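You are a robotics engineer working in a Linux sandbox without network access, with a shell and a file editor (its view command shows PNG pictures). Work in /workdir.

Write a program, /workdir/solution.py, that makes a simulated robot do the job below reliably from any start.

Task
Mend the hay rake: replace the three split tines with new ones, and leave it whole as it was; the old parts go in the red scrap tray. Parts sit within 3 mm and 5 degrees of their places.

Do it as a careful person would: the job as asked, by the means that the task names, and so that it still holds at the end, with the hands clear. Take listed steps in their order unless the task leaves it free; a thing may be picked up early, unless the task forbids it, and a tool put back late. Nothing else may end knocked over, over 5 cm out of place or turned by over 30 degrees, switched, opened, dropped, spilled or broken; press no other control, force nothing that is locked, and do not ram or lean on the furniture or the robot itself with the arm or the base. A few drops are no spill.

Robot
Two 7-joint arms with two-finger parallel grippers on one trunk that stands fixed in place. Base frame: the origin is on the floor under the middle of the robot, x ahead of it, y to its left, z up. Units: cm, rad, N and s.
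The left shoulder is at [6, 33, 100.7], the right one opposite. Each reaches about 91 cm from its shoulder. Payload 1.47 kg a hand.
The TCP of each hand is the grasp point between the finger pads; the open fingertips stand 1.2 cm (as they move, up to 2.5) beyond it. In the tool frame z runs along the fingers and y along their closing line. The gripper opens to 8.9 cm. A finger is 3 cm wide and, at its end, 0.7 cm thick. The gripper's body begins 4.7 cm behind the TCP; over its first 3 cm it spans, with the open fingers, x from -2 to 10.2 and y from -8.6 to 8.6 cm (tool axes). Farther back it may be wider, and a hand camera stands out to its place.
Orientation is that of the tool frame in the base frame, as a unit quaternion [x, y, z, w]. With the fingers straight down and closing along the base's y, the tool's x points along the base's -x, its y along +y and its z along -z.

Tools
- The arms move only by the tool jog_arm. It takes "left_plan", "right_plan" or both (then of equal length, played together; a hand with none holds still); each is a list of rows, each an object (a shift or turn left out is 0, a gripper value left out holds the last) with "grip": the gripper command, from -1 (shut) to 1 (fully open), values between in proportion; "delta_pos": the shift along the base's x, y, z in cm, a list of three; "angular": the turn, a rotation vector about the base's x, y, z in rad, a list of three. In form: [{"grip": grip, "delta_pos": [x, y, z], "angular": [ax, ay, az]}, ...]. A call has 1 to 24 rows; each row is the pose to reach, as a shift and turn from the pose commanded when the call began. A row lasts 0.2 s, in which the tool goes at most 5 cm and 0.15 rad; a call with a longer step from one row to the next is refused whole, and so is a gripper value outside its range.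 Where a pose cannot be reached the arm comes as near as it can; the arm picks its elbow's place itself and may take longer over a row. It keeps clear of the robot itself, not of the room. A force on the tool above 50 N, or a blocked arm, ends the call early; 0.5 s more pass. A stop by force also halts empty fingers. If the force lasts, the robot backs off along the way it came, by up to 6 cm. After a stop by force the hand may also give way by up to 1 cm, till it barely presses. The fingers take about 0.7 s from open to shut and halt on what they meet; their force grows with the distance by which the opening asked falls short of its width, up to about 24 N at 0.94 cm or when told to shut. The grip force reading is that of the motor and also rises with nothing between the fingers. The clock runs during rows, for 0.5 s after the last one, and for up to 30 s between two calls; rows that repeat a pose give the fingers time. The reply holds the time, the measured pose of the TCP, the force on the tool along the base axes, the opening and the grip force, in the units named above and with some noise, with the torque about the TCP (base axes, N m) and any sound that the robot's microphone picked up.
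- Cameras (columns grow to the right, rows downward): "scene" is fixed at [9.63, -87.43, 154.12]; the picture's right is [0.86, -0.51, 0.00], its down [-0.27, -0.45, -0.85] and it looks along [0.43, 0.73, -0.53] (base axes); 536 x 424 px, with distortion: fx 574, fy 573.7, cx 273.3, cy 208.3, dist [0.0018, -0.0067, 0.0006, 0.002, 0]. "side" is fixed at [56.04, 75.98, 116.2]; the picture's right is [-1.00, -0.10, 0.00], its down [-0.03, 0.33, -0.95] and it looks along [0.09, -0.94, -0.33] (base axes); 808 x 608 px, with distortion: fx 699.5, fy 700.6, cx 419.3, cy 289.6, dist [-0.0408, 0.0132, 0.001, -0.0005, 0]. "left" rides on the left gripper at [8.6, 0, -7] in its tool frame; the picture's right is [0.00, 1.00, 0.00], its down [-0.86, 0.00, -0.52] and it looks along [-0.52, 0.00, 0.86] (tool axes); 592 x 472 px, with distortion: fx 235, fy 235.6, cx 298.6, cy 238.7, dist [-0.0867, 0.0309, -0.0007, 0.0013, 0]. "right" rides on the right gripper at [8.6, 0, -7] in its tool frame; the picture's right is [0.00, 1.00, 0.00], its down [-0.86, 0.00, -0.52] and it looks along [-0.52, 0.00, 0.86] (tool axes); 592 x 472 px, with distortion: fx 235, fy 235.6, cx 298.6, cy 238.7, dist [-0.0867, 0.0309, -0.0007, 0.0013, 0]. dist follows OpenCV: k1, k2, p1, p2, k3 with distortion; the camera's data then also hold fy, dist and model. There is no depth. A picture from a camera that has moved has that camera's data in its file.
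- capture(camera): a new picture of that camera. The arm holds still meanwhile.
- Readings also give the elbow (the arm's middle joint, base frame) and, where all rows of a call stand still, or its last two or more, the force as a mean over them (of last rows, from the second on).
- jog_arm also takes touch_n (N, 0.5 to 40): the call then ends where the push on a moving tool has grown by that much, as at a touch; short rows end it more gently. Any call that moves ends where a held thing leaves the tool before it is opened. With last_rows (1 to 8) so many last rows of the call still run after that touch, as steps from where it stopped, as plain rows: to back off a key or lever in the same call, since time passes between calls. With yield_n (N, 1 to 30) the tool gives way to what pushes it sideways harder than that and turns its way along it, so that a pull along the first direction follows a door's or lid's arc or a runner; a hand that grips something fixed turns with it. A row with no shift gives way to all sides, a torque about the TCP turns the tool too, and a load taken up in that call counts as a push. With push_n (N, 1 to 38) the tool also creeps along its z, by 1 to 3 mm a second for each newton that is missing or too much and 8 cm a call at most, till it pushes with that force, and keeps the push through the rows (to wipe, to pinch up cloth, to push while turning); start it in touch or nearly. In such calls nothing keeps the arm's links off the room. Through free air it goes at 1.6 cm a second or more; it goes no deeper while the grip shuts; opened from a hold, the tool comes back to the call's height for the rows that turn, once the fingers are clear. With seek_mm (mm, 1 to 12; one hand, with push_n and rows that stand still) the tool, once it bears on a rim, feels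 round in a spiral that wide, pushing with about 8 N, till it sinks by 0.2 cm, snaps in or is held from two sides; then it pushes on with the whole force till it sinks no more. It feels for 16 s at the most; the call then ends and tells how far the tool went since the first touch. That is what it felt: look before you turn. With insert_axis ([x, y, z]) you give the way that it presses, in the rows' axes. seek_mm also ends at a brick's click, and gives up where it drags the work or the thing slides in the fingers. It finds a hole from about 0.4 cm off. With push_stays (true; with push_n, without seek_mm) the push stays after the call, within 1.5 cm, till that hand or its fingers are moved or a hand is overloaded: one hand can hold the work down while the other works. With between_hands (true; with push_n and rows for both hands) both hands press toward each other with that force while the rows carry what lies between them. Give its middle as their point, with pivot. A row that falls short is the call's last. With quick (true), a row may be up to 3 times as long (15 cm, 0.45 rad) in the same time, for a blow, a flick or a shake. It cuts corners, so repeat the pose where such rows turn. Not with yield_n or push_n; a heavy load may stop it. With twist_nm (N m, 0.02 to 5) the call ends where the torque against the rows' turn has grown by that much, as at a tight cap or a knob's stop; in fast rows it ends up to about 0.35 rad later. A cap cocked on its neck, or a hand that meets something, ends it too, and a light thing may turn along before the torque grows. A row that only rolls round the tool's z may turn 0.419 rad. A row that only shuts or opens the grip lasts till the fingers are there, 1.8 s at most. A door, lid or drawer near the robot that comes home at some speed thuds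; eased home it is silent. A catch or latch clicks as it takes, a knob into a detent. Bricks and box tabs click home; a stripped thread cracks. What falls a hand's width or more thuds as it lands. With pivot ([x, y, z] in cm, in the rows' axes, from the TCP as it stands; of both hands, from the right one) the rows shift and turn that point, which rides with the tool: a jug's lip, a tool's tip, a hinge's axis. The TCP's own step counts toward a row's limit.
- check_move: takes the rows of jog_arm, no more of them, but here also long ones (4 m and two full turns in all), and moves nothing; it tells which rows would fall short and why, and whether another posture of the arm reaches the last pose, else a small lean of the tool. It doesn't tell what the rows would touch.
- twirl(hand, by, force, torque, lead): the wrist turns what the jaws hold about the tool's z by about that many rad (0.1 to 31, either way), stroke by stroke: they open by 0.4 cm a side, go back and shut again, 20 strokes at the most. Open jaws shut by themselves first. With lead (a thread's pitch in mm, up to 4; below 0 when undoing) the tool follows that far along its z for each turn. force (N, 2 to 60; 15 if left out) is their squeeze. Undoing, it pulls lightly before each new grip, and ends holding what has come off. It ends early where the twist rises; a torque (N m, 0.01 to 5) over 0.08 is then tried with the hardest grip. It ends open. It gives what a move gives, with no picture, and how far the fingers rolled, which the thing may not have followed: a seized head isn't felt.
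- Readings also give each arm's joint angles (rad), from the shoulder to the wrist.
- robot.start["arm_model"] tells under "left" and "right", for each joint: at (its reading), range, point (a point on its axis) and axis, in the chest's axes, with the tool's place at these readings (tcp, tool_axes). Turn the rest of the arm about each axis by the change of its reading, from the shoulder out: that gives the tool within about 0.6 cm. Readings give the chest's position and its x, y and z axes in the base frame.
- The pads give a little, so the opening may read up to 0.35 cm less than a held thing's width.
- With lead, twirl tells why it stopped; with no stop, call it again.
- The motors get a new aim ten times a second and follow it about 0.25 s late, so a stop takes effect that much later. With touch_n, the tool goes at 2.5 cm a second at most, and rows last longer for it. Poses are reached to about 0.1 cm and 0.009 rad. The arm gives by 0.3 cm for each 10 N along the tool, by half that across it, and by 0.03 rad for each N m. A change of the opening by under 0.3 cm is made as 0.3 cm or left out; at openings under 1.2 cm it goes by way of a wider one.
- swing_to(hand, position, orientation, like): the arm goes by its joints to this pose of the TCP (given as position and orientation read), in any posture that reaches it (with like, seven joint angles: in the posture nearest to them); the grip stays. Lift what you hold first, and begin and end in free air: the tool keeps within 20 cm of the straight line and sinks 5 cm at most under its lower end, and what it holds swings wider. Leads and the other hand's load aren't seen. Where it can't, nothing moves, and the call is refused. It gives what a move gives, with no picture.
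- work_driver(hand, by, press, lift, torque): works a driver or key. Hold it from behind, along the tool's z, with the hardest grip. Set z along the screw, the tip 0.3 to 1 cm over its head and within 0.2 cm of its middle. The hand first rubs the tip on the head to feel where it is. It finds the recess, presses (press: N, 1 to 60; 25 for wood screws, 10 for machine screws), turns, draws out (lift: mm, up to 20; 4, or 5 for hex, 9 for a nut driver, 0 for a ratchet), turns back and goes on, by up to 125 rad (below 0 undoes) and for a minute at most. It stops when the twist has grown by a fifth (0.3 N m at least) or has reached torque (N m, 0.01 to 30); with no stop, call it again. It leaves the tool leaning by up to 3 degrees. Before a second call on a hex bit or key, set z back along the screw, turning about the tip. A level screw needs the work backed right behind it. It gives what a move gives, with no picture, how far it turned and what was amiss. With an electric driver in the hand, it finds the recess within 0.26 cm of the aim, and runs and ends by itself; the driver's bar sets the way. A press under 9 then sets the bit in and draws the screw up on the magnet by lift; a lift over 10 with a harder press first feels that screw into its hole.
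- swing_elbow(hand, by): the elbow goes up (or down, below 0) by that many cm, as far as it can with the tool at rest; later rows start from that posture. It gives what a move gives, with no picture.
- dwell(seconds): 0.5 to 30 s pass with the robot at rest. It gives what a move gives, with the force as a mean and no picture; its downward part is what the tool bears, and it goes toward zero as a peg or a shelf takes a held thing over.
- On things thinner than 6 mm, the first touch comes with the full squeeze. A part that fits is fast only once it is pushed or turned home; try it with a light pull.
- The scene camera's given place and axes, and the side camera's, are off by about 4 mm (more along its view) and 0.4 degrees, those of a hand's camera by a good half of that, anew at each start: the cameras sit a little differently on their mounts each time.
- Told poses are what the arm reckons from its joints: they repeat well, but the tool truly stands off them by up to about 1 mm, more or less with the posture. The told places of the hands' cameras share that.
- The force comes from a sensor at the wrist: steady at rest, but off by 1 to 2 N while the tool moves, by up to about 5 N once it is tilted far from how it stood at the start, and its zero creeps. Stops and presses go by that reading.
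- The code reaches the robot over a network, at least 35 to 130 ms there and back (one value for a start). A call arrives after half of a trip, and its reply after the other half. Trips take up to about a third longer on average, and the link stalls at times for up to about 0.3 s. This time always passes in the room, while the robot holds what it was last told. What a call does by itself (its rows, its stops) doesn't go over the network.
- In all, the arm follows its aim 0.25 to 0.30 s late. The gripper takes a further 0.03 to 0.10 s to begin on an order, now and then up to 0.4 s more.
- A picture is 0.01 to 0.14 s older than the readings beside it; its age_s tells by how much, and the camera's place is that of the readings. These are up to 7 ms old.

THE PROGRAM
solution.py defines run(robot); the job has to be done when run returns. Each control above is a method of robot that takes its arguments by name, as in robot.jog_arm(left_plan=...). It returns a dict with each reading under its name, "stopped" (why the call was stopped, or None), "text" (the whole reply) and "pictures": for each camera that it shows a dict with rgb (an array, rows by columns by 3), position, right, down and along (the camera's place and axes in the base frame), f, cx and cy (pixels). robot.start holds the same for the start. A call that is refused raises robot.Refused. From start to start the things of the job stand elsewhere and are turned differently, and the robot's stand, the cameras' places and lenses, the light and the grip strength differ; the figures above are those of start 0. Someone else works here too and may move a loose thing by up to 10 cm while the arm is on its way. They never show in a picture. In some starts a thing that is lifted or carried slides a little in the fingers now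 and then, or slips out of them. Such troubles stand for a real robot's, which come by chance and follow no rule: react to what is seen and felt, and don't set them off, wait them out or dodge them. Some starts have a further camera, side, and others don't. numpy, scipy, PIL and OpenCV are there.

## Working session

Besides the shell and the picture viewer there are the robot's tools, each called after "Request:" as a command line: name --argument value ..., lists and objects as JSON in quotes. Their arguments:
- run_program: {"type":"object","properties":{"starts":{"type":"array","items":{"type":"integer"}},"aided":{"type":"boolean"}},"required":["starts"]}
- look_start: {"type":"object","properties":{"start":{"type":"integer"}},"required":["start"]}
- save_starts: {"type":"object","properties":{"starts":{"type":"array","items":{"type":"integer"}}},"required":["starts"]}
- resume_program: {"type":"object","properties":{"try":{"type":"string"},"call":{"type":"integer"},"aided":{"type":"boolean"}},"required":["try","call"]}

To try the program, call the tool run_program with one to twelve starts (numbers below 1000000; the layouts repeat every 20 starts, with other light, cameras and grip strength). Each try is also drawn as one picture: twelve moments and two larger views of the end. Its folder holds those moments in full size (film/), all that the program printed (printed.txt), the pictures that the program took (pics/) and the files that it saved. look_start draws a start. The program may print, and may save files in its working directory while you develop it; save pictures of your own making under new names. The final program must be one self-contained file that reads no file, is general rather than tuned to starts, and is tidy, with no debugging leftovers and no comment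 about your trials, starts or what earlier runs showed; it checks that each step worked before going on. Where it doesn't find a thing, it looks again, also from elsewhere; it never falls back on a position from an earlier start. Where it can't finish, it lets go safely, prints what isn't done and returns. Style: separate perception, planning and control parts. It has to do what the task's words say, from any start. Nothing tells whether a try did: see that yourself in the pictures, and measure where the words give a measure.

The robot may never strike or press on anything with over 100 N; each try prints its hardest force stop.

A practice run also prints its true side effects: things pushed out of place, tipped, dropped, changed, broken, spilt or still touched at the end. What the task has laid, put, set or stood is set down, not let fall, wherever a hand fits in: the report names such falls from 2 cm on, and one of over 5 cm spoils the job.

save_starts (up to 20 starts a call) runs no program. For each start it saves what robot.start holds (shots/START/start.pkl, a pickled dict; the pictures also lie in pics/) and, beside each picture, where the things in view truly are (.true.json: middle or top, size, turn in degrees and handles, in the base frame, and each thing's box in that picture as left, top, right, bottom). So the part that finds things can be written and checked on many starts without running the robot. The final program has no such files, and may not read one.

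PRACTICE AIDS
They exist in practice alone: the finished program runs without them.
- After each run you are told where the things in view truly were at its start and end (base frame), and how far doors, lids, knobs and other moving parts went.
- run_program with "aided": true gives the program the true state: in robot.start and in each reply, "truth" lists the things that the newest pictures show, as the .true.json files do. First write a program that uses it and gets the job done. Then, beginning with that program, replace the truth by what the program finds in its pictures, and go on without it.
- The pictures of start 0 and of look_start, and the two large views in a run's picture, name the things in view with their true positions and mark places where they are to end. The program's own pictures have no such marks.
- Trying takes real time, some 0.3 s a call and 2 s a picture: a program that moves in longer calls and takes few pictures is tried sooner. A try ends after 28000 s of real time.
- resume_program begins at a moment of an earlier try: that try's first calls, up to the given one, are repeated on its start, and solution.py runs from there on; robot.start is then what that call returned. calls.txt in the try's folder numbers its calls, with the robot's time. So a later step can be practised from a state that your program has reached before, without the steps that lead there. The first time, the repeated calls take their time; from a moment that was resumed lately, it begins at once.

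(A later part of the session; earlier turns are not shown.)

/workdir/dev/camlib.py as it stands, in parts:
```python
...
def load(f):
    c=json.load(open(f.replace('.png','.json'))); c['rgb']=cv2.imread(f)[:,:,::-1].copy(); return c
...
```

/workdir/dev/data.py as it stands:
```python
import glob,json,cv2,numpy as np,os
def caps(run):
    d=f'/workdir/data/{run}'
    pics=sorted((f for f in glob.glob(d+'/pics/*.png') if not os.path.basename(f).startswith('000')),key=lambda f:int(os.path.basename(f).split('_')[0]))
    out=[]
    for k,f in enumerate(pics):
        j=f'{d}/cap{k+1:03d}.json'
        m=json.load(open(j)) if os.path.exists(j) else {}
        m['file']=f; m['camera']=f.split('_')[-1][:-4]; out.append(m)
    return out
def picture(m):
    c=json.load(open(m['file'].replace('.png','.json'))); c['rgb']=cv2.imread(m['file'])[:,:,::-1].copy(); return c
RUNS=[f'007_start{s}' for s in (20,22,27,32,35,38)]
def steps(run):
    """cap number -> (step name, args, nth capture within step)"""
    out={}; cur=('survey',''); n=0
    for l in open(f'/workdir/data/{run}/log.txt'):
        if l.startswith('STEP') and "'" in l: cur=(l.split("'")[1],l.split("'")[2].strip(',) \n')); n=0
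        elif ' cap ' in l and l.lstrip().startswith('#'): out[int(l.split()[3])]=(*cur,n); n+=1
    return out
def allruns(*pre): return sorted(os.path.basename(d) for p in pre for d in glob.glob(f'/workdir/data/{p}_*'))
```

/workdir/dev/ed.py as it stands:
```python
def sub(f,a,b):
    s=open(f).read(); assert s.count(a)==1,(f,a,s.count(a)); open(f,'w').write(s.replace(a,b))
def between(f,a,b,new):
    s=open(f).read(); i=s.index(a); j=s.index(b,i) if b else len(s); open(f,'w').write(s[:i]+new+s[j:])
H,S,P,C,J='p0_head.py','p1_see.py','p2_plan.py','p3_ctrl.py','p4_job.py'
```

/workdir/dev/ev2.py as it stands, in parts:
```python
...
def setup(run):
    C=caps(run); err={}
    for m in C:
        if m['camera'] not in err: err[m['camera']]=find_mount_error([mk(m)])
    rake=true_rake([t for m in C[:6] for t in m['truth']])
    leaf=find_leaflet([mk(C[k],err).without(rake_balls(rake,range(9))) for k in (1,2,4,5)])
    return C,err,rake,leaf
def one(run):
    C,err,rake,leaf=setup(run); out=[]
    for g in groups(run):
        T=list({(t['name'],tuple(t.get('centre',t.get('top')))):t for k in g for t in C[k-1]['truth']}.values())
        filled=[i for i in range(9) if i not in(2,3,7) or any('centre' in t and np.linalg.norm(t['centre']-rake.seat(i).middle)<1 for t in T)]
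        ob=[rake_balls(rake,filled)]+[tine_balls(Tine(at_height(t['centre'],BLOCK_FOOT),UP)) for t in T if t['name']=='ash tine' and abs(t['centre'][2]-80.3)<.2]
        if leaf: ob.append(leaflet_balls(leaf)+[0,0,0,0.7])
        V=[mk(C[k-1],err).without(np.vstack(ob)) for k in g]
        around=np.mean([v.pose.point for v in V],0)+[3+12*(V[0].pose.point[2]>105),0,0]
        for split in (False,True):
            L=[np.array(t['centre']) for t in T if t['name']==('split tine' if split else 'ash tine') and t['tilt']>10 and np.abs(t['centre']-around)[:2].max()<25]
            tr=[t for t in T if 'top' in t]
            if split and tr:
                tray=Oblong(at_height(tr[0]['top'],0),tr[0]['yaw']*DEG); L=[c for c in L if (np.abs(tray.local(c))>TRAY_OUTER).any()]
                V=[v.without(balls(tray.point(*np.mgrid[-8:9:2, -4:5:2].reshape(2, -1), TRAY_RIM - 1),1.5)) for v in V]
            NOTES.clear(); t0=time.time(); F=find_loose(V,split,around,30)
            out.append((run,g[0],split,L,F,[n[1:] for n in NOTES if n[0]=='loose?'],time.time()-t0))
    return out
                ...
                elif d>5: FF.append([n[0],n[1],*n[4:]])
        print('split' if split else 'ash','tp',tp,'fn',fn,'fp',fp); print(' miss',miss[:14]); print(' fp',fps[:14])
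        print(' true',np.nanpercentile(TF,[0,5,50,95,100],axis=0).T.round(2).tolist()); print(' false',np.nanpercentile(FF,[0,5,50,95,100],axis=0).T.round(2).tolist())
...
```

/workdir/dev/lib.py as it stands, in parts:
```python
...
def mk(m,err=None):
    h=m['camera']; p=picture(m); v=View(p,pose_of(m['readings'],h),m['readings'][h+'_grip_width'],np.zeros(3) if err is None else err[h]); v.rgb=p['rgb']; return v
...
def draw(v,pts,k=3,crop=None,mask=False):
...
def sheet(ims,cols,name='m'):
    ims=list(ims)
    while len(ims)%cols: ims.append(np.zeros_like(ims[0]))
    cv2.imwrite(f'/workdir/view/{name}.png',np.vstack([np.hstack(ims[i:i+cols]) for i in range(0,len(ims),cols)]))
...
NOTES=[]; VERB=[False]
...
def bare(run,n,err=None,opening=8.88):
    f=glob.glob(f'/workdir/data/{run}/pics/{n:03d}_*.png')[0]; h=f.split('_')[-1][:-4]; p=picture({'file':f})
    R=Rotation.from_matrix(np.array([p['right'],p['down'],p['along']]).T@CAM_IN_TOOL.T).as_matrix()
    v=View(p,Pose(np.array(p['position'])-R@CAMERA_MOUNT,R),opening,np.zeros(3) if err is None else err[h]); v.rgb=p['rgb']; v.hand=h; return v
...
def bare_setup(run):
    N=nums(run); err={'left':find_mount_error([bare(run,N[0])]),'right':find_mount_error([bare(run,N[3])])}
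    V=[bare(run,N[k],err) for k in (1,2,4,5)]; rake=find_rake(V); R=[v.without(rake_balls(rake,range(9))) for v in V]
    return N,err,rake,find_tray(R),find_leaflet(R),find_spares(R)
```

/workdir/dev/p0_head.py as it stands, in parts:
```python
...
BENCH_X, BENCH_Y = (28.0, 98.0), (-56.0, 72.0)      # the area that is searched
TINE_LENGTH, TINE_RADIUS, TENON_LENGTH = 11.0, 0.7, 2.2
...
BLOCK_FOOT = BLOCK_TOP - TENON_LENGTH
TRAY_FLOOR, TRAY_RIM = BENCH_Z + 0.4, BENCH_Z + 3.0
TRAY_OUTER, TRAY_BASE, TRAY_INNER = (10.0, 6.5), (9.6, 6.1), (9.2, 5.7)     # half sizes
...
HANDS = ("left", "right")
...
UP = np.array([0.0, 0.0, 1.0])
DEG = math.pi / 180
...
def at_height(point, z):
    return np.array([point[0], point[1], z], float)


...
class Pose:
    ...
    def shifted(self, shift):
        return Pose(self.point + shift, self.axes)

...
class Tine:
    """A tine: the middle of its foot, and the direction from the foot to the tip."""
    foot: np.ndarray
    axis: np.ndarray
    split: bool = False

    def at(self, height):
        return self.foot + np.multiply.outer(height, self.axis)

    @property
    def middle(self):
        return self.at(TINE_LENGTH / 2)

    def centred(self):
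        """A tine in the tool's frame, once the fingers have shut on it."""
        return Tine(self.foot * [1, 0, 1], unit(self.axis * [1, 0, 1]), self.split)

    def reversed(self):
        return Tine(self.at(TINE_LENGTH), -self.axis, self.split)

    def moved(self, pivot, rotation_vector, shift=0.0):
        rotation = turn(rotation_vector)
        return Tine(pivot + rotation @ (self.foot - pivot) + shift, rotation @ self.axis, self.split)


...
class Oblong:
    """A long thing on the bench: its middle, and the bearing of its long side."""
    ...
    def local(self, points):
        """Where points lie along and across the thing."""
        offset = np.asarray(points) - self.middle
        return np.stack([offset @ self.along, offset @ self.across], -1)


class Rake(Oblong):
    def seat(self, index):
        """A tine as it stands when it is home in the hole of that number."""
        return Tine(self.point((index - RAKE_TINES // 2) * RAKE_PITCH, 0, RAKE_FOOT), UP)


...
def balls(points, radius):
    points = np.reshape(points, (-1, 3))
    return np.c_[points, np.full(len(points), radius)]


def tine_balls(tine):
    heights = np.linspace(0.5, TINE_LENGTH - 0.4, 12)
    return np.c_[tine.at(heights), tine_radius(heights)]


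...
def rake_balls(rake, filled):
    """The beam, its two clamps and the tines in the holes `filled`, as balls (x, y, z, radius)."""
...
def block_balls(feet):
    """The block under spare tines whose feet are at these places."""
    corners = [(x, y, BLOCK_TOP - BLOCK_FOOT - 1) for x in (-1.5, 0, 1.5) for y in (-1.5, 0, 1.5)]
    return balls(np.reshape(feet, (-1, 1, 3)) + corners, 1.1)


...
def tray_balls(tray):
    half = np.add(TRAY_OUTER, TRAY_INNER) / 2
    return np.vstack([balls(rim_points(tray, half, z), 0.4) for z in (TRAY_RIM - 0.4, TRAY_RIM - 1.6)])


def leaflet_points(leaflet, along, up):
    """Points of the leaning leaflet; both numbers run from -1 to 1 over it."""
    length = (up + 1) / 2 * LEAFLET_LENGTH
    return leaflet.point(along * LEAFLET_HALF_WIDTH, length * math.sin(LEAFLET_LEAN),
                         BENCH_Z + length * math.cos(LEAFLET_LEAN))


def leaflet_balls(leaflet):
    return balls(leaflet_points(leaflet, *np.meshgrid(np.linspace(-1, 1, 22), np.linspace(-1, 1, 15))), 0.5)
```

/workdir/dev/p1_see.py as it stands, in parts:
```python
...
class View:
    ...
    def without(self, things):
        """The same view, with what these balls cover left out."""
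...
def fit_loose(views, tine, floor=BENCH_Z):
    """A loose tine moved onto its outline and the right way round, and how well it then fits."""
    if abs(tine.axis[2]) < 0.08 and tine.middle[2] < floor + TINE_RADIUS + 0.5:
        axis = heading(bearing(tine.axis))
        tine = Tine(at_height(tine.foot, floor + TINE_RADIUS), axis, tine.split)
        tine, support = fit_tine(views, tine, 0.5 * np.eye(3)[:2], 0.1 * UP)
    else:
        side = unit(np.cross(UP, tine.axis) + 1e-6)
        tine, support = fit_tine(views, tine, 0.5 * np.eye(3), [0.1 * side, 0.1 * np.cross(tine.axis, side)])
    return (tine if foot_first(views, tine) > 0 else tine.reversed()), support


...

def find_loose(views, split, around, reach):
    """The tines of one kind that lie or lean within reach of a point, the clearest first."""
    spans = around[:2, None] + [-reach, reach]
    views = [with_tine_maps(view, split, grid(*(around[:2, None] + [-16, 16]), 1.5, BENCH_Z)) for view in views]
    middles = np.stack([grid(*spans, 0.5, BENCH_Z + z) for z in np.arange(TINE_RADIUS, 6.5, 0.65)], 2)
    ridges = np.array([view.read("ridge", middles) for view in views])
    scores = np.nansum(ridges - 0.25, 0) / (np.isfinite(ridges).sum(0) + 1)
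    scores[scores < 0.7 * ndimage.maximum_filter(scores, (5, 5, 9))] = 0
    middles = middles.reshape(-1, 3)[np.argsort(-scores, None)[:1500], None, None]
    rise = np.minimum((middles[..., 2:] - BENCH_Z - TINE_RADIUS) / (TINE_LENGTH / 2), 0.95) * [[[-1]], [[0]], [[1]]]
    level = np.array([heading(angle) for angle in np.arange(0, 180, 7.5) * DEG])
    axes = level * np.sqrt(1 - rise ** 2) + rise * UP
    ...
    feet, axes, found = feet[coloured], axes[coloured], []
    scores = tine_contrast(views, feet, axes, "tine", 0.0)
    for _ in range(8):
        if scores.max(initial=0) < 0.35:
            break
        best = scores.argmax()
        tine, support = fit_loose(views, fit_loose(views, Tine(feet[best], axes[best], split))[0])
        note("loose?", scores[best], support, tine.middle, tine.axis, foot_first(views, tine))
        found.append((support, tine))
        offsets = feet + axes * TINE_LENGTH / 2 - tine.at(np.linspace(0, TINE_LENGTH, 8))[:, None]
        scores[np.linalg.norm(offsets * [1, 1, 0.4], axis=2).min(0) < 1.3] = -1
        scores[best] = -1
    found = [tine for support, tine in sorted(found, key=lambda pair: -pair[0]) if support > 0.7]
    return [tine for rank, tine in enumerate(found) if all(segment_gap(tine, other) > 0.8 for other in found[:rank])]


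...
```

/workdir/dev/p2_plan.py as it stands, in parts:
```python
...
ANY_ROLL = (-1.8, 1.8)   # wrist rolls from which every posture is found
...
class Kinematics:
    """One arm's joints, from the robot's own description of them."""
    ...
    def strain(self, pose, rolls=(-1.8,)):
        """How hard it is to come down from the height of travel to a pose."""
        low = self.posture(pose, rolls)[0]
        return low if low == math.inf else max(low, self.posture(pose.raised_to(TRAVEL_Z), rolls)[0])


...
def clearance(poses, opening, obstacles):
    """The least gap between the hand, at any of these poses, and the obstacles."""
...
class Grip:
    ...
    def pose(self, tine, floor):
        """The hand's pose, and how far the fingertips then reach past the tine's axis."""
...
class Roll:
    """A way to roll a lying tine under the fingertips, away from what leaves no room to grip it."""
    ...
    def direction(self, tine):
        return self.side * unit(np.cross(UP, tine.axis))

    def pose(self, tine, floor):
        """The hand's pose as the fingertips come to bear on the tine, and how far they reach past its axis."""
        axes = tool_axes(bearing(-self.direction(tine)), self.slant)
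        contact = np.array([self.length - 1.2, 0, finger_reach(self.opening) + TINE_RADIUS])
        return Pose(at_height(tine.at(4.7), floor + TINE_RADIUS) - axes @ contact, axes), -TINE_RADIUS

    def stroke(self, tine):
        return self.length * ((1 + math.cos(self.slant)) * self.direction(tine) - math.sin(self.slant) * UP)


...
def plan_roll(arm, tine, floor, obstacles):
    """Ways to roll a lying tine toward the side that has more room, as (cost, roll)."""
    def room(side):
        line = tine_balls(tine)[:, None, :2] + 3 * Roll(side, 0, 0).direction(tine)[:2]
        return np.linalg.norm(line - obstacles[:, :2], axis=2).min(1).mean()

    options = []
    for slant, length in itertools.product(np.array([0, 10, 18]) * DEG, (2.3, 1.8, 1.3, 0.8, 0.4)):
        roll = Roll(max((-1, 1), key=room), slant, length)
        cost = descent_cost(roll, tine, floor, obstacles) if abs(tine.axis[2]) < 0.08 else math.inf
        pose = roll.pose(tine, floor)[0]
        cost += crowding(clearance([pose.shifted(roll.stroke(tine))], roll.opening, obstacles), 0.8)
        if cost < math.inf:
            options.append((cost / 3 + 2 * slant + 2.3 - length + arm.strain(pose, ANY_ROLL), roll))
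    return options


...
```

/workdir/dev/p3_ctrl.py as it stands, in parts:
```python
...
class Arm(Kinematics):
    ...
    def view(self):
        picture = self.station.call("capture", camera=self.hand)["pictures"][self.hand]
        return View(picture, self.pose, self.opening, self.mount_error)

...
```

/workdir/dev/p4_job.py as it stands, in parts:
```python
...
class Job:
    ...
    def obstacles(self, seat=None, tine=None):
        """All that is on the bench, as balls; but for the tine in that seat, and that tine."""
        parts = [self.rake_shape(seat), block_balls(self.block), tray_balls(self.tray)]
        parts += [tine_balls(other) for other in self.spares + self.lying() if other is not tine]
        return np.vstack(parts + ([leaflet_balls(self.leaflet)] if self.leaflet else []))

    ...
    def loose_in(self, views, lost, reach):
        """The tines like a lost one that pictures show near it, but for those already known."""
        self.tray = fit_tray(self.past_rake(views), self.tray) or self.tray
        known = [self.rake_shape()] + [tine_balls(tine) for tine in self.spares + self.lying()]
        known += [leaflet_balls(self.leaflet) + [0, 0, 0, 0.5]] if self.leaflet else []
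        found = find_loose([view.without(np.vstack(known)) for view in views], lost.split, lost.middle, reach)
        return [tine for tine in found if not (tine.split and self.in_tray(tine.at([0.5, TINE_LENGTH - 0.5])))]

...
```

```bash
cd /workdir/dev && export OMP_NUM_THREADS=1 OPENBLAS_NUM_THREADS=1 && cat > t34.py <<'EOF'
from lib import *
run='014_start122'
N,err,rake,tray,leaf,sp=bare_setup(run)
st=pickle.load(open('/workdir/shots/0/start.pkl','rb'))
A={h:Kinematics(st,h) for h in HANDS}
known=np.vstack([rake_balls(rake,[0,1,3,4,5,6,7,8]),leaflet_balls(leaf)+[0,0,0,.5]])
VERB[0]=True
for g in ([203,206,209,212],[222,225,233,236],[377,380,383,386]):
    V=[bare(run,n,err).without(known) for n in g]
    F=find_loose(V,False,np.array([52,8,90.]),35); print(F)
t=F[0]; print(leaf.local(t.at([0,11])))
ob=np.vstack([rake_balls(rake,[0,1,3,4,5,6,7,8]),leaflet_balls(leaf),tray_balls(tray)])
for h in HANDS:
  for side in (-1,1):
    for sl in (0,10,18,30):
      for ln in (2.3,1.3,.4):
        r=Roll(side,sl*DEG,ln); p=r.pose(t,74)[0]
        print(h,side,sl,ln,r.direction(t),round(clearance([p.shifted(z*UP) for z in (0,2,5,9)],r.opening,ob),2),round(clearance([p.shifted(r.stroke(t))],r.opening,ob),2),round(A[h].strain(p,ANY_ROLL),2))
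sheet([draw(v,[t.at([0,11])],1,mask=i%2) for i,v in enumerate(V)],2)
EOF
python t34.py; cat /tmp/bash_jobs.1000/e3a12dd060ab/stdout | tail -11 | cut -c1-700
```

```text
    loose? 0.74 0.78 [64.48 37.3  80.4 ] [-0.04 -0.13  0.99] 0.47
    loose? 0.65 0.5 [68.91  0.74 79.95] [-0.24  0.23  0.94] 0.0
    loose? 0.59 0.54 [70.03  6.73 74.7 ] [ 0.05  1.   -0.  ] 0.0
    loose? 0.58 0.76 [64.57 37.51 80.25] [-0.03 -0.13  0.99] 0.51
    loose? 0.57 0.76 [64.57 37.5  80.25] [-0.03 -0.13  0.99] 0.48
    loose? 0.56 0.62 [68.93  5.52 78.72] [ 0.2   0.68 -0.7 ] 0.0
    loose? 0.56 0.5 [48.17 35.66 78.12] [-0.18  0.7  -0.69] 0.0
    loose? 0.55 0.41 [46.54 35.22 78.56] [ 0.11  0.67 -0.73] 0.0
[Tine(foot=array([64.7 , 38.04, 74.95]), axis=array([-0.04, -0.13,  0.99]), split=False)]
[]
    loose? 0.84 0.93 [69.97  4.13 74.88] [-0.01  1.    0.07] 0.0
    loose? 0.79 0.82 [70.11  3.17 77.55] [0.02 0.81 0.59] 0.0
    loose? 0.74 0.79 [70.47  1.03 79.28] [0.09 0.35 0.93] 0.0
    loose? 0.67 0.71 [17.76 42.79 77.33] [-0.57  0.67 -0.49] 0.0
    loose? 0.63 0.0 [38.  42.5 77.3] [-0.62  0.62 -0.47] 0.0
    loose? 0.62 0.0 [26.  37.  77.3] [-0.62  0.62 -0.47] 0.0
    loose? 0.59 0.69 [19.21 42.4  77.58] [-0.51  0.71 -0.48] 0.0
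    loose? 0.59 0.16 [42.46 38.59 77.44] [-0.62  0.61 -0.5 ] 0.0
[Tine(foot=array([70.  , -1.35, 74.49]), axis=array([-0.01,  1.  ,  0.07]), split=False), Tine(foot=array([20.87, 39.13, 80.01]), axis=array([-0.57,  0.67, -0.49]), split=False)]
[[-6.28 -1.27]
 [ 4.68 -0.6 ]]
left -1 0 2.3 [ 1.    0.01 -0.  ] -0.5 -0.5 inf
left -1 0 1.3 [ 1.    0.01 -0.  ] -0.5 -0.5 inf
left -1 0 0.4 [ 1.    0.01 -0.  ] -0.5 -0.5 inf
left -1 10 2.3 [ 1.    0.01 -0.  ] -0.5 -0.5 inf
left -1 10 1.3 [ 1.    0.01 -0.  ] -0.5 -0.5 inf
left -1 10 0.4 [ 1.    0.01 -0.  ] -0.5 -0.5 inf
left -1 18 2.3 [ 1.    0.01 -0.  ] -0.5 -0.5 inf
left -1 18 1.3 [ 1.    0.01 -0.  ] -0.5 -0.5 inf
left -1 18 0.4 [ 1.    0.01 -0.  ] -0.5 -0.5 inf
left -1 30 2.3 [ 1.    0.01 -0.  ] -0.5 -0.5 inf
left -1 30 1.3 [ 1.    0.01 -0.  ] -0.5 -0.5 inf
left -1 30 0.4 [ 1.    0.01 -0.  ] -0.5 -0.5 inf
left 1 0 2.3 [-1.   -0.01  0.  ] -0.5 2.76 inf
left 1 0 1.3 [-1.   -0.01  0.  ] -0.1 1.9 inf
left 1 0 0.4 [-1.   -0.01  0.  ] 0.8 1.25 inf
left 1 10 2.3 [-1.   -0.01  0.  ] -0.5 2.28 3.14
left 1 10 1.3 [-1.   -0.01  0.  ] 0.07 2.03 2.44
left 1 10 0.4 [-1.   -0.01  0.  ] 0.96 1.36 1.91
left 1 18 2.3 [-1.   -0.01  0.  ] -0.25 0.37 0.64
left 1 18 1.3 [-1.   -0.01  0.  ] 0.2 1.32 0.27
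left 1 18 0.4 [-1.   -0.01  0.  ] 1.07 1.44 0.02
left 1 30 2.3 [-1.   -0.01  0.  ] 0.23 -0.7 0.78
left 1 30 1.3 [-1.   -0.01  0.  ] 0.5 -0.64 0.87
left 1 30 0.4 [-1.   -0.01  0.  ] 0.68 0.01 0.95
right -1 0 2.3 [ 1.    0.01 -0.  ] -0.5 -0.5 inf
right -1 0 1.3 [ 1.    0.01 -0.  ] -0.5 -0.5 inf
right -1 0 0.4 [ 1.    0.01 -0.  ] -0.5 -0.5 inf
right -1 10 2.3 [ 1.    0.01 -0.  ] -0.5 -0.5 inf
right -1 10 1.3 [ 1.    0.01 -0.  ] -0.5 -0.5 inf
right -1 10 0.4 [ 1.    0.01 -0.  ] -0.5 -0.5 inf
right -1 18 2.3 [ 1.    0.01 -0.  ] -0.5 -0.5 inf
right -1 18 1.3 [ 1.    0.01 -0.  ] -0.5 -0.5 inf
right -1 18 0.4 [ 1.    0.01 -0.  ] -0.5 -0.5 inf
right -1 30 2.3 [ 1.    0.01 -0.  ] -0.5 -0.5 inf
right -1 30 1.3 [ 1.    0.01 -0.  ] -0.5 -0.5 inf
right -1 30 0.4 [ 1.    0.01 -0.  ] -0.5 -0.5 inf
right 1 0 2.3 [-1.   -0.01  0.  ] -0.5 2.76 inf
right 1 0 1.3 [-1.   -0.01  0.  ] -0.1 1.9 inf
right 1 0 0.4 [-1.   -0.01  0.  ] 0.8 1.25 inf
right 1 10 2.3 [-1.   -0.01  0.  ] -0.5 2.28 inf
right 1 10 1.3 [-1.   -0.01  0.  ] 0.07 2.03 inf
right 1 10 0.4 [-1.   -0.01  0.  ] 0.96 1.36 inf
right 1 18 2.3 [-1.   -0.01  0.  ] -0.25 0.37 2.48
right 1 18 1.3 [-1.   -0.01  0.  ] 0.2 1.32 1.95
right 1 18 0.4 [-1.   -0.01  0.  ] 1.07 1.44 1.53
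right 1 30 2.3 [-1.   -0.01  0.  ] 0.23 -0.7 0.31
right 1 30 1.3 [-1.   -0.01  0.  ] 0.5 -0.64 0.4
right 1 30 0.4 [-1.   -0.01  0.  ] 0.68 0.01 0.48
ash tp 107 fn 36 fp 110
 miss [('81', 129, [39, 10, 75]), ('81', 136, [66, 2, 75]), ('83', 64, [54, 34, 77]), ('83', 75, [54, 34, 77]), ('83', 95, [54, 34, 77]), ('85', 115, [50, 24, 84]), ('85', 119, [50, 24, 84]), ('85', 126, [50, 24, 84]), ('86', 108, [60, 7, 75]), ('87', 90, [39, 1, 75]), ('89', 125, [70, 9, 75]), ('89', 129, [70, 9, 75]), ('89', 133, [70, 9, 75]), ('89', 145, [70, 9, 75])]
 fp [('81', 10, [82, -49, 78], 99), ('81', 38, [34, -44, 78], 99), ('81', 66, [34, -45, 78], 99), ('81', 116, [55, 36, 78], 30), ('81', 129, [33, -12, 77], 24), ('81', 129, [54, 34, 79], 18), ('81', 136, [65, 3, 76], 2), ('82', 34, [61, -17, 75], 99), ('83', 11, [37, -42, 78], 99), ('83', 18, [46, 5, 79], 99), ('83', 25, [44, 6, 76], 99), ('83', 35, [37, -42, 78], 99), ('83', 35, [72, -11, 80], 99), ('83', 82, [54, 34, 78], 31)]
 true [[0.35, 0.39, 0.85, 0.91, 0.91], [0.57, 0.73, 0.98, 0.99, 0.99], [0.0, 0.25, 0.76, 1.02, 1.51]]
 false [[0.35, 0.36, 0.44, 0.68, 0.85], [0.0, 0.0, 0.52, 0.78, 0.97], [0.0, 0.0, 0.15, 1.15, 1.72]]
split tp 11 fn 10 fp 195
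 miss [('85', 10, [68, -8, 75]), ('85', 18, [68, -8, 75]), ('85', 51, [70, 5, 75]), ('86', 10, [61, -10, 75]), ('86', 27, [69, -17, 78]), ('87', 10, [74, -32, 75]), ('87', 76, [65, -6, 75]), ('87', 83, [65, -6, 75]), ('87', 90, [65, -6, 75]), ('101', 34, [67, -3, 75])]
 fp [('81', 28, [66, -16, 78], 99), ('81', 38, [66, -16, 77], 99), ('81', 48, [66, -16, 77], 99), ('81', 55, [66, -16, 77], 99), ('81', 66, [66, -16, 77], 99), ('81', 77, [41, 7, 77], 99), ('81', 77, [66, -16, 77], 99), ('81', 88, [66, -16, 77], 99), ('81', 88, [42, 3, 79], 99), ('81', 88, [41, 6, 79], 99), ('81', 105, [47, 18, 76], 99), ('81', 116, [39, 10, 75], 99), ('81', 116, [67, -15, 76], 99), ('81', 129, [59, 17, 75], 99)]
 true [[0.53, 0.57, 0.76, 0.83, 0.85], [0.59, 0.6, 0.77, 0.91, 0.91], [0.0, 0.02, 0.29, 0.93, 1.12]]
 false [[0.35, 0.36, 0.47, 0.72, 0.86], [0.0, 0.25, 0.59, 0.98, 0.99], [0.0, 0.0, 0.13, 1.05, 1.98]]
time 1.7946038969512124
```

View /workdir/view/m.png

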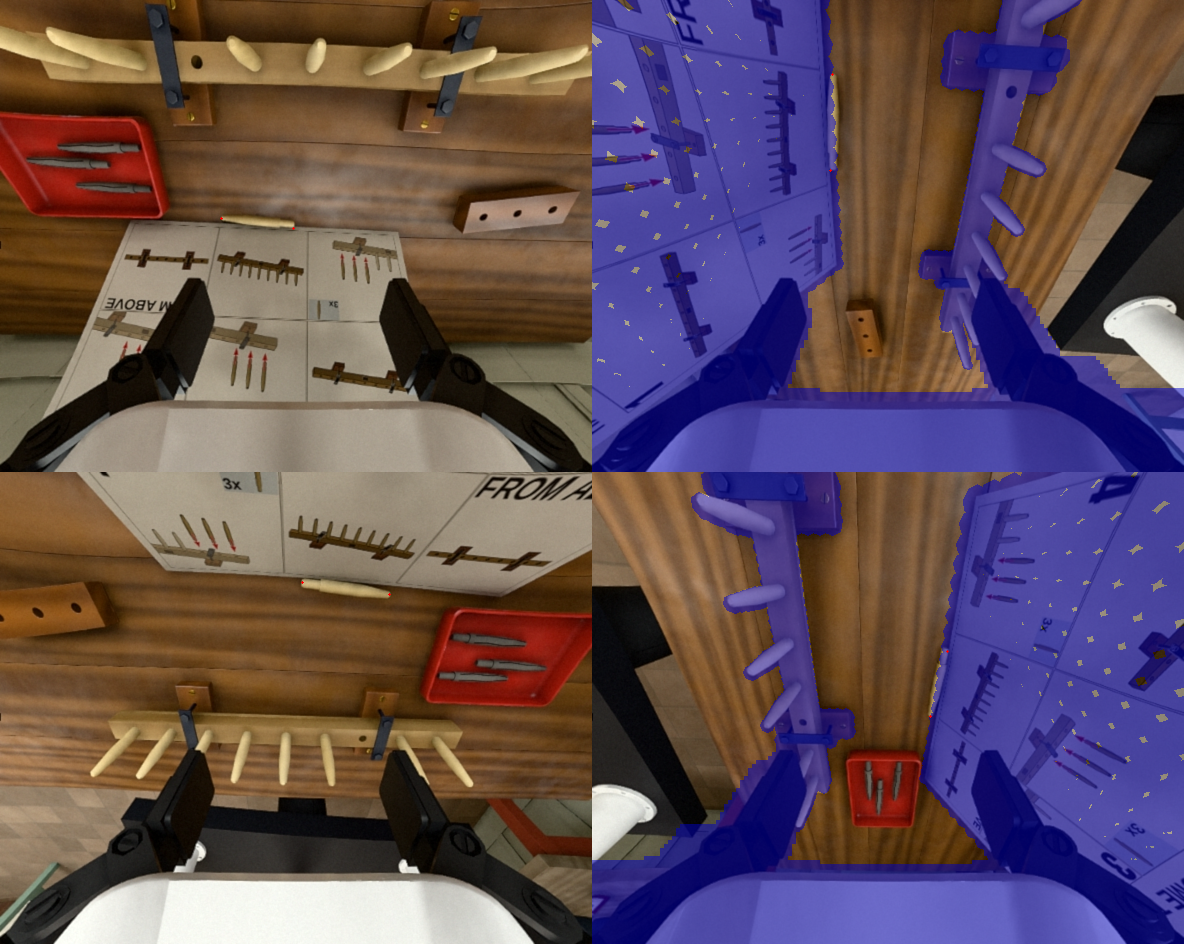

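```bash
sleep 120; cat /tmp/bash_jobs.1000/e3a12dd060ab/stdout | tail -11 | head -5 | cut -c1-700
```

```text
ash tp 115 fn 28 fp 108
 miss [('81', 136, [66, 2, 75]), ('85', 115, [50, 24, 84]), ('85', 119, [50, 24, 84]), ('85', 126, [50, 24, 84]), ('89', 125, [70, 9, 75]), ('89', 129, [70, 9, 75]), ('89', 133, [70, 9, 75]), ('89', 145, [70, 9, 75]), ('100', 33, [89, 13, 75]), ('91', 73, [63, -5, 75]), ('91', 83, [63, -5, 75]), ('98', 33, [39, 30, 75]), ('99', 51, [54, -6, 75]), ('108', 56, [50, 1, 75])]
 fp [('81', 38, [66, -16, 77], 99), ('81', 38, [34, -44, 78], 99), ('81', 48, [66, -15, 77], 99), ('81', 116, [55, 36, 78], 30), ('81', 136, [65, 3, 76], 2), ('83', 11, [37, -42, 78], 99), ('83', 18, [46, 5, 79], 99), ('83', 25, [44, 6, 76], 99), ('83', 35, [72, -11, 80], 99), ('83', 82, [54, 34, 78], 31), ('85', 18, [43, 0, 77], 99), ('85', 51, [44, 1, 77], 99), ('85', 80, [43, 2, 76], 99), ('85', 91, [32, -44, 78], 99)]
 true [[0.35, 0.39, 0.86, 0.9, 0.91], [0.57, 0.74, 0.97, 0.99, 0.99], [0.0, 0.24, 0.75, 1.01, 1.51]]
 false [[0.35, 0.36, 0.44, 0.7, 0.85], [0.0, 0.0, 0.53, 0.79, 0.97], [0.0, 0.0, 0.14, 1.15, 1.72]]
```

```bash
cd /workdir/dev && export OMP_NUM_THREADS=1 OPENBLAS_NUM_THREADS=1 && cat > /tmp/e.py <<'EOF'
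from ed import *
sub(H,"""    def centred(self):""","""    @property
    def level(self):
        return abs(self.axis[2]) < 0.08

    def centred(self):""")
sub(S,"if abs(tine.axis[2]) < 0.08 and tine.middle[2]","if tine.level and tine.middle[2]")
sub(P,"if abs(tine.axis[2]) < 0.08 else","if tine.level else")
sub(S,'''def find_loose(views, split, around, reach):
    """The tines of one kind that lie or lean within reach of a point, the clearest first."""
    spans = around[:2, None] + [-reach, reach]
''','''def could_rest(tine, props):
    """Whether a tine could stay as it is: flat on the bench, or its upper half on one of these balls."""
    points = tine.at(TINE_LENGTH / 2 + math.copysign(1, tine.axis[2]) * np.arange(-1.5, 6))
    gap = (np.linalg.norm(points[:, None] - props[:, :3], axis=2) - props[:, 3]).min()
    return gap < TINE_RADIUS + 0.5 or points[-1, 2] < TRAY_FLOOR + TINE_RADIUS + 0.1


def find_loose(views, split, around, reach, props):
    """The tines of one kind that lie, or lean on props, within reach of a point; the clearest first."""
    spans = np.clip(around[:2, None] + [-reach, reach], *np.transpose([[BENCH_X, BENCH_Y]]))
''')
sub(S,"        found.append((support, tine))\n","        found.append((support - 0.2 * (not could_rest(tine, props)), tine))\n")
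sub(J,'''        known += [leaflet_balls(self.leaflet) + [0, 0, 0, 0.5]] if self.leaflet else []
        found = find_loose([view.without(np.vstack(known)) for view in views], lost.split, lost.middle, reach)
''','''        known += [leaflet_balls(self.leaflet, -0.75, 1.2)] if self.leaflet else []      # it has tines drawn on it
        views = [view.without(np.vstack(known)) for view in views]
        found = find_loose(views, lost.split, lost.middle, reach, self.obstacles())
''')
sub(H,'''def leaflet_balls(leaflet):
    return balls(leaflet_points(leaflet, *np.meshgrid(np.linspace(-1, 1, 22), np.linspace(-1, 1, 15))), 0.5)
''','''def leaflet_balls(leaflet, lowest=-1.0, radius=0.5):
    along, up = np.meshgrid(np.linspace(-1, 1, 22), np.linspace(lowest, 1, 15))
    return balls(leaflet_points(leaflet, along, up), radius)
''')
sub('/workdir/dev/ev2.py',"        if leaf: ob.append(leaflet_balls(leaf)+[0,0,0,0.7])\n","""        props=np.vstack(ob+[leaflet_balls(leaf)]+[tray_balls(Oblong(at_height(t['top'],0),t['yaw']*DEG)) for t in T if 'top' in t]+[block_balls([at_height(t['centre'],BLOCK_FOOT) for m in C[:6] for t in m['truth'] if t['name']=='ash tine' and abs(t['centre'][2]-80.3)<.2])])
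        if leaf: ob.append(leaflet_balls(leaf,-.75,1.2))
""")
sub('/workdir/dev/ev2.py',"            NOTES.clear(); t0=time.time(); F=find_loose(V,split,around,30)","            if not L: continue\n            NOTES.clear(); t0=time.time(); F=find_loose(V,split,around,30,props)")
sub('/workdir/dev/ev2.py',"miss[:14]","miss[:30]")
EOF
PYTHONPATH=. python /tmp/e.py; python - <<'EOF'
import numpy as np
a=np.array([30.,60,0]); print(np.clip(a[:2,None]+[-35,35],*np.transpose([[(28.,98),(-56,72)]])))
EOF
time python ev2.py 011 012 013 2>&1 | cut -c1-1100
```

```text
[[28. 65.]
 [25. 72.]]
ash tp 135 fn 8 fp 16
 miss [('85', 115, [50, 24, 84]), ('85', 119, [50, 24, 84]), ('85', 126, [50, 24, 84]), ('85', 126, [60, 42, 82]), ('95', 39, [52, 54, 81]), ('98', 33, [39, 30, 75]), ('99', 51, [54, -6, 75]), ('108', 56, [50, 1, 75])]
 fp [('83', 82, [54, 33, 78], 31), ('86', 86, [40, 1, 75], 43), ('89', 145, [50, -20, 78], 35), ('89', 145, [48, -19, 78], 36), ('90', 83, [59, -19, 78], 30), ('90', 140, [58, -19, 78], 31), ('100', 51, [64, 24, 78], 30), ('91', 83, [32, 22, 75], 41), ('91', 89, [46, -23, 78], 25), ('92', 58, [51, 29, 78], 29), ('92', 94, [65, -10, 75], 39), ('108', 56, [43, 25, 78], 25), ('108', 72, [49, 2, 76], 2), ('108', 82, [44, 26, 78], 27)]
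 true [[0.35, 0.44, 0.78, 0.9, 0.91], [0.57, 0.77, 0.96, 0.99, 0.99], [0.0, 0.24, 0.69, 0.97, 1.51]]
 false [[0.35, 0.36, 0.48, 0.7, 0.84], [0.0, 0.0, 0.51, 0.78, 0.94], [0.0, 0.0, 0.09, 1.21, 1.8]]
split tp 11 fn 10 fp 3
 miss [('85', 10, [68, -8, 75]), ('85', 18, [68, -8, 75]), ('85', 51, [70, 5, 75]), ('86', 10, [61, -10, 75]), ('86', 27, [69, -17, 78]), ('87', 76, [65, -6, 75]), ('87', 83, [65, -6, 75]), ('87', 90, [65, -6, 75]), ('101', 22, [67, -3, 75]), ('101', 34, [67, -3, 75])]
 fp [('87', 76, [58, -1, 75], 9), ('87', 83, [39, 1, 75], 27), ('115', 22, [63, -8, 76], 15)]
 true [[0.4, 0.5, 0.7, 0.82, 0.85], [0.53, 0.55, 0.76, 0.91, 0.92], [0.01, 0.12, 0.49, 1.05, 1.23]]
 false [[0.35, 0.36, 0.45, 0.61, 0.66], [0.18, 0.28, 0.52, 0.75, 0.98], [0.0, 0.0, 0.09, 0.99, 1.98]]
time 1.8570741640554893
real	2m58.795s
user	4m55.052s
sys	0m10.352s
```

```bash
cd /workdir/dev && export OMP_NUM_THREADS=1 OPENBLAS_NUM_THREADS=1 && cat > ev4.py <<'EOF'
from ev2 import *
def cases(run):
    C=caps(run); S=steps(run); G=[]
    for k in sorted(S):
        if S[k][0]=='search':
            if S[k][2]==0: G.append([])
            G[-1].append(k)
    G=[g[i:i+4] for g in G for i in range(0,len(g)-3,4)]; out=[]; su=None
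    for g in G:
        T=list({(t['name'],tuple(t.get('centre',t.get('top')))):t for k in g for t in C[k-1]['truth']}.values())
        tr=[t for m in C for t in m['truth'] if 'top' in t][0]; tray=Oblong(at_height(tr['top'],0),tr['yaw']*DEG)
        around=np.mean([C[k-1]['readings'][C[k-1]['camera']+'_position'] for k in g],0); around+=[3+12*(around[2]>105),0,0]
        L=[np.array(t['centre']) for t in T if t['name']=='split tine' and t['tilt']>10 and np.abs(t['centre']-around)[:2].max()<25 and (np.abs(tray.local(t['centre']))>TRAY_OUTER).any()]
        if not L: continue
        su=su or setup(run); _,err,rake,leaf=su
        filled=[i for i in range(9) if i not in(2,3,7) or any('centre' in t and np.linalg.norm(t['centre']-rake.seat(i).middle)<1 for t in T)]
        ob=[rake_balls(rake,filled)]+[tine_balls(Tine(at_height(t['centre'],BLOCK_FOOT),UP)) for t in T if t['name']=='ash tine' and abs(t['centre'][2]-80.3)<.2]
        out.append((run,g,[C[k-1] for k in g],err,np.vstack(ob+[leaflet_balls(leaf,-.75,1.2)]),np.vstack(ob+[leaflet_balls(leaf),tray_balls(tray)]),(tray.middle,tray.angle),around,L))
    return out
def test(c):
    run,g,M,err,mask,props,tray,around,L=c; tray=Oblong(*tray)
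    V=[mk(m,err).without(np.vstack([mask]+([scrap_balls(tray)] if 'scrap_balls' in globals() else []))) for m in M]; NOTES.clear()
    F=[t for t in find_loose(V,True,around,35,props) if not (np.abs(tray.local(t.at([.5,10.5])))<TRAY_OUTER).all()]
    N=[n[1:] for n in NOTES if n[0]=='loose?']
    s=f"{run} {g[0]} d={[int(np.linalg.norm((c-around)[:2])) for c in L]} {[c.round().astype(int).tolist() for c in L]} found {[round(float(min(np.linalg.norm(f.middle-c) for c in L)),1) for f in F]} cand {[(i,round(float(n[0]),2),round(float(n[1]),2)) for i,n in enumerate(N) if min(np.linalg.norm(n[2]-c) for c in L)<1.5]}"
    return s
if __name__=='__main__':
    if not os.path.exists('/tmp/ev4.pkl'): pickle.dump([o for r in Pool(2).map(cases,allruns('011','012','013'),1) for o in r],open('/tmp/ev4.pkl','wb'))
    print('\n'.join(Pool(2).map(test,pickle.load(open('/tmp/ev4.pkl','rb')),1)))
EOF
time python ev4.py
```

```text
011_start81 81 d=[2] [[40, 12, 75]] found [0.2, 40.2] cand [(0, 0.89, 0.98)]
011_start81 92 d=[3] [[39, 10, 75]] found [0.1, 37.1, 38.4, 41.5] cand [(0, 0.88, 0.97)]
011_start82 17 d=[19] [[60, -1, 75]] found [0.3] cand [(1, 0.8, 0.77), (2, 0.62, 0.59)]
011_start82 21 d=[4] [[60, -1, 75]] found [0.1] cand [(1, 0.75, 0.78)]
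011_start82 34 d=[15] [[62, -5, 75]] found [0.7] cand [(2, 0.76, 0.82)]
011_start82 38 d=[1] [[62, -5, 75]] found [0.1] cand [(2, 0.72, 0.76)]
011_start82 42 d=[19] [[62, -5, 75]] found [] cand []
011_start82 46 d=[29] [[62, -5, 75]] found [] cand [(7, 0.76, 0.62)]
011_start83 25 d=[17] [[56, 1, 75]] found [0.3] cand [(2, 0.85, 0.81), (4, 0.55, 0.78)]
011_start83 29 d=[7] [[56, 1, 75]] found [0.2] cand [(3, 0.85, 0.92)]
011_start83 35 d=[16] [[59, 1, 75]] found [0.1] cand [(2, 0.82, 0.87)]
011_start83 39 d=[0] [[59, 1, 75]] found [0.2] cand [(2, 0.84, 0.87)]
011_start85 10 d=[13] [[68, -8, 75]] found [] cand [(0, 0.62, 0.58)]
011_start85 14 d=[9] [[68, -8, 75]] found [55.2] cand [(0, 0.63, 0.57)]
011_start85 18 d=[13] [[68, -8, 75]] found [] cand [(0, 0.61, 0.6)]
011_start85 22 d=[14] [[68, -8, 75]] found [9.1] cand []
011_start85 26 d=[5] [[68, -8, 75]] found [0.2] cand [(0, 0.71, 0.78)]
011_start85 43 d=[17] [[70, 5, 75]] found [62.8] cand [(2, 0.65, 0.64)]
011_start85 47 d=[3] [[70, 5, 75]] found [0.1] cand [(1, 0.65, 0.71)]
011_start85 51 d=[25] [[70, 5, 75]] found [] cand [(1, 0.68, 0.68), (7, 0.46, 0.67)]
011_start85 55 d=[14] [[70, 5, 75]] found [0.5, 22.8] cand [(3, 0.59, 0.75)]
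011_start85 59 d=[18] [[70, 5, 75]] found [0.1] cand [(1, 0.72, 0.72)]
011_start85 63 d=[3] [[70, 5, 75]] found [0.1] cand [(2, 0.62, 0.76)]
011_start85 84 d=[6] [[56, 16, 75]] found [0.3] cand [(2, 0.72, 0.8)]
011_start85 95 d=[3] [[56, 16, 75]] found [0.1] cand [(1, 0.8, 0.93)]
011_start86 10 d=[13] [[61, -10, 75]] found [0.7] cand [(0, 0.78, 0.73)]
011_start86 14 d=[2] [[61, -10, 75]] found [0.1] cand [(0, 0.88, 0.81)]
011_start86 27 d=[6] [[69, -17, 78]] found [0.5] cand [(1, 0.67, 0.8)]
011_start86 31 d=[12] [[69, -17, 78]] found [0.6] cand [(1, 0.68, 0.78), (2, 0.59, 0.86), (5, 0.47, 0.84), (6, 0.47, 0.76)]
011_start86 35 d=[2] [[69, -17, 78]] found [0.5] cand [(1, 0.71, 0.79)]
011_start86 63 d=[10] [[66, 5, 75]] found [0.2] cand [(2, 0.89, 0.74)]
011_start86 67 d=[2] [[66, 5, 75]] found [0.2] cand [(2, 0.87, 0.78)]
011_start87 10 d=[12] [[74, -32, 75]] found [0.2] cand [(0, 0.84, 0.71)]
011_start87 14 d=[22] [[74, -32, 75]] found [0.2] cand [(0, 0.84, 0.8)]
011_start87 18 d=[2] [[74, -32, 75]] found [0.1] cand [(0, 0.86, 0.83)]
011_start87 31 d=[14] [[60, -17, 76]] found [0.4] cand [(1, 0.81, 0.74), (3, 0.55, 0.62)]
011_start87 35 d=[6] [[60, -17, 76]] found [0.4] cand [(1, 0.83, 0.83)]
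011_start87 52 d=[6] [[65, -6, 75]] found [] cand [(2, 0.67, 0.66)]
011_start87 56 d=[3] [[65, -6, 75]] found [0.2] cand [(2, 0.73, 0.93)]
011_start87 76 d=[11] [[65, -6, 75]] found [8.5] cand [(2, 0.56, 0.54), (6, 0.4, 0.53)]
011_start87 83 d=[24] [[65, -6, 75]] found [27.0, 20.2] cand []
011_start87 90 d=[20] [[65, -6, 75]] found [] cand [(4, 0.54, 0.6), (7, 0.44, 0.55)]
011_start89 50 d=[4] [[51, 17, 77]] found [0.1] cand [(0, 0.66, 0.79)]
011_start89 61 d=[3] [[37, -15, 75]] found [0.1, 14.4] cand [(1, 0.84, 0.88)]
011_start90 50 d=[3] [[44, 7, 75]] found [0.1] cand [(2, 0.75, 0.86)]
013_start101 22 d=[19] [[67, -3, 75]] found [] cand [(2, 0.75, 0.64), (3, 0.62, 0.75)]
013_start101 26 d=[8] [[67, -3, 75]] found [0.2] cand [(2, 0.76, 0.72)]
013_start101 30 d=[2] [[67, -3, 75]] found [] cand [(2, 0.77, 0.69)]
013_start101 34 d=[19] [[67, -3, 75]] found [] cand [(2, 0.75, 0.52), (3, 0.62, 0.5)]
013_start101 38 d=[11] [[67, -3, 75]] found [0.7] cand [(2, 0.77, 0.88), (4, 0.44, 0.85)]
013_start101 42 d=[3] [[67, -3, 75]] found [0.2] cand [(2, 0.79, 0.73)]
013_start101 48 d=[17] [[66, -4, 75]] found [0.7] cand [(2, 0.78, 0.8)]
013_start101 52 d=[1] [[66, -4, 75]] found [] cand [(2, 0.78, 0.65)]
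013_start101 60 d=[17] [[66, -4, 75]] found [0.7] cand [(2, 0.78, 0.77)]
013_start101 64 d=[11] [[66, -4, 75]] found [0.7] cand [(3, 0.82, 0.9)]
013_start101 68 d=[3] [[66, -4, 75]] found [36.6, 0.2] cand [(2, 0.8, 0.72)]
013_start104 26 d=[6] [[53, 8, 75]] found [0.2] cand [(2, 0.76, 0.76)]
013_start108 26 d=[3] [[50, 5, 75]] found [0.1] cand [(2, 0.88, 0.92)]
013_start113 26 d=[16] [[41, 22, 75]] found [0.1] cand [(1, 0.82, 0.92)]
013_start113 30 d=[4] [[41, 22, 75]] found [0.2] cand [(0, 0.77, 0.84)]
013_start113 55 d=[3] [[40, -7, 75]] found [0.1] cand [(2, 0.82, 0.91)]
013_start113 65 d=[5] [[38, -8, 75]] found [0.1] cand [(1, 0.86, 0.85)]
013_start115 22 d=[19] [[63, 7, 75]] found [0.7] cand [(2, 0.76, 0.72), (4, 0.66, 0.7)]
013_start115 26 d=[8] [[63, 7, 75]] found [0.2] cand [(2, 0.75, 0.8)]
013_start115 30 d=[3] [[63, 7, 75]] found [0.1] cand [(2, 0.79, 0.78)]
013_start115 36 d=[16] [[62, 5, 75]] found [0.3] cand [(2, 0.77, 0.82), (4, 0.6, 0.68), (7, 0.42, 0.55)]
013_start115 40 d=[0] [[62, 5, 75]] found [0.2] cand [(2, 0.79, 0.81)]
013_start117 22 d=[20] [[67, 0, 75]] found [0.3] cand [(2, 0.82, 0.89), (3, 0.72, 0.89), (4, 0.72, 0.89), (5, 0.71, 0.92), (6, 0.7, 0.87), (7, 0.63, 0.89)]
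013_start117 26 d=[7] [[67, 0, 75]] found [0.1] cand [(2, 0.86, 0.91), (7, 0.38, 0.76)]
real	1m23.648s
user	2m29.947s
sys	0m5.610s
```

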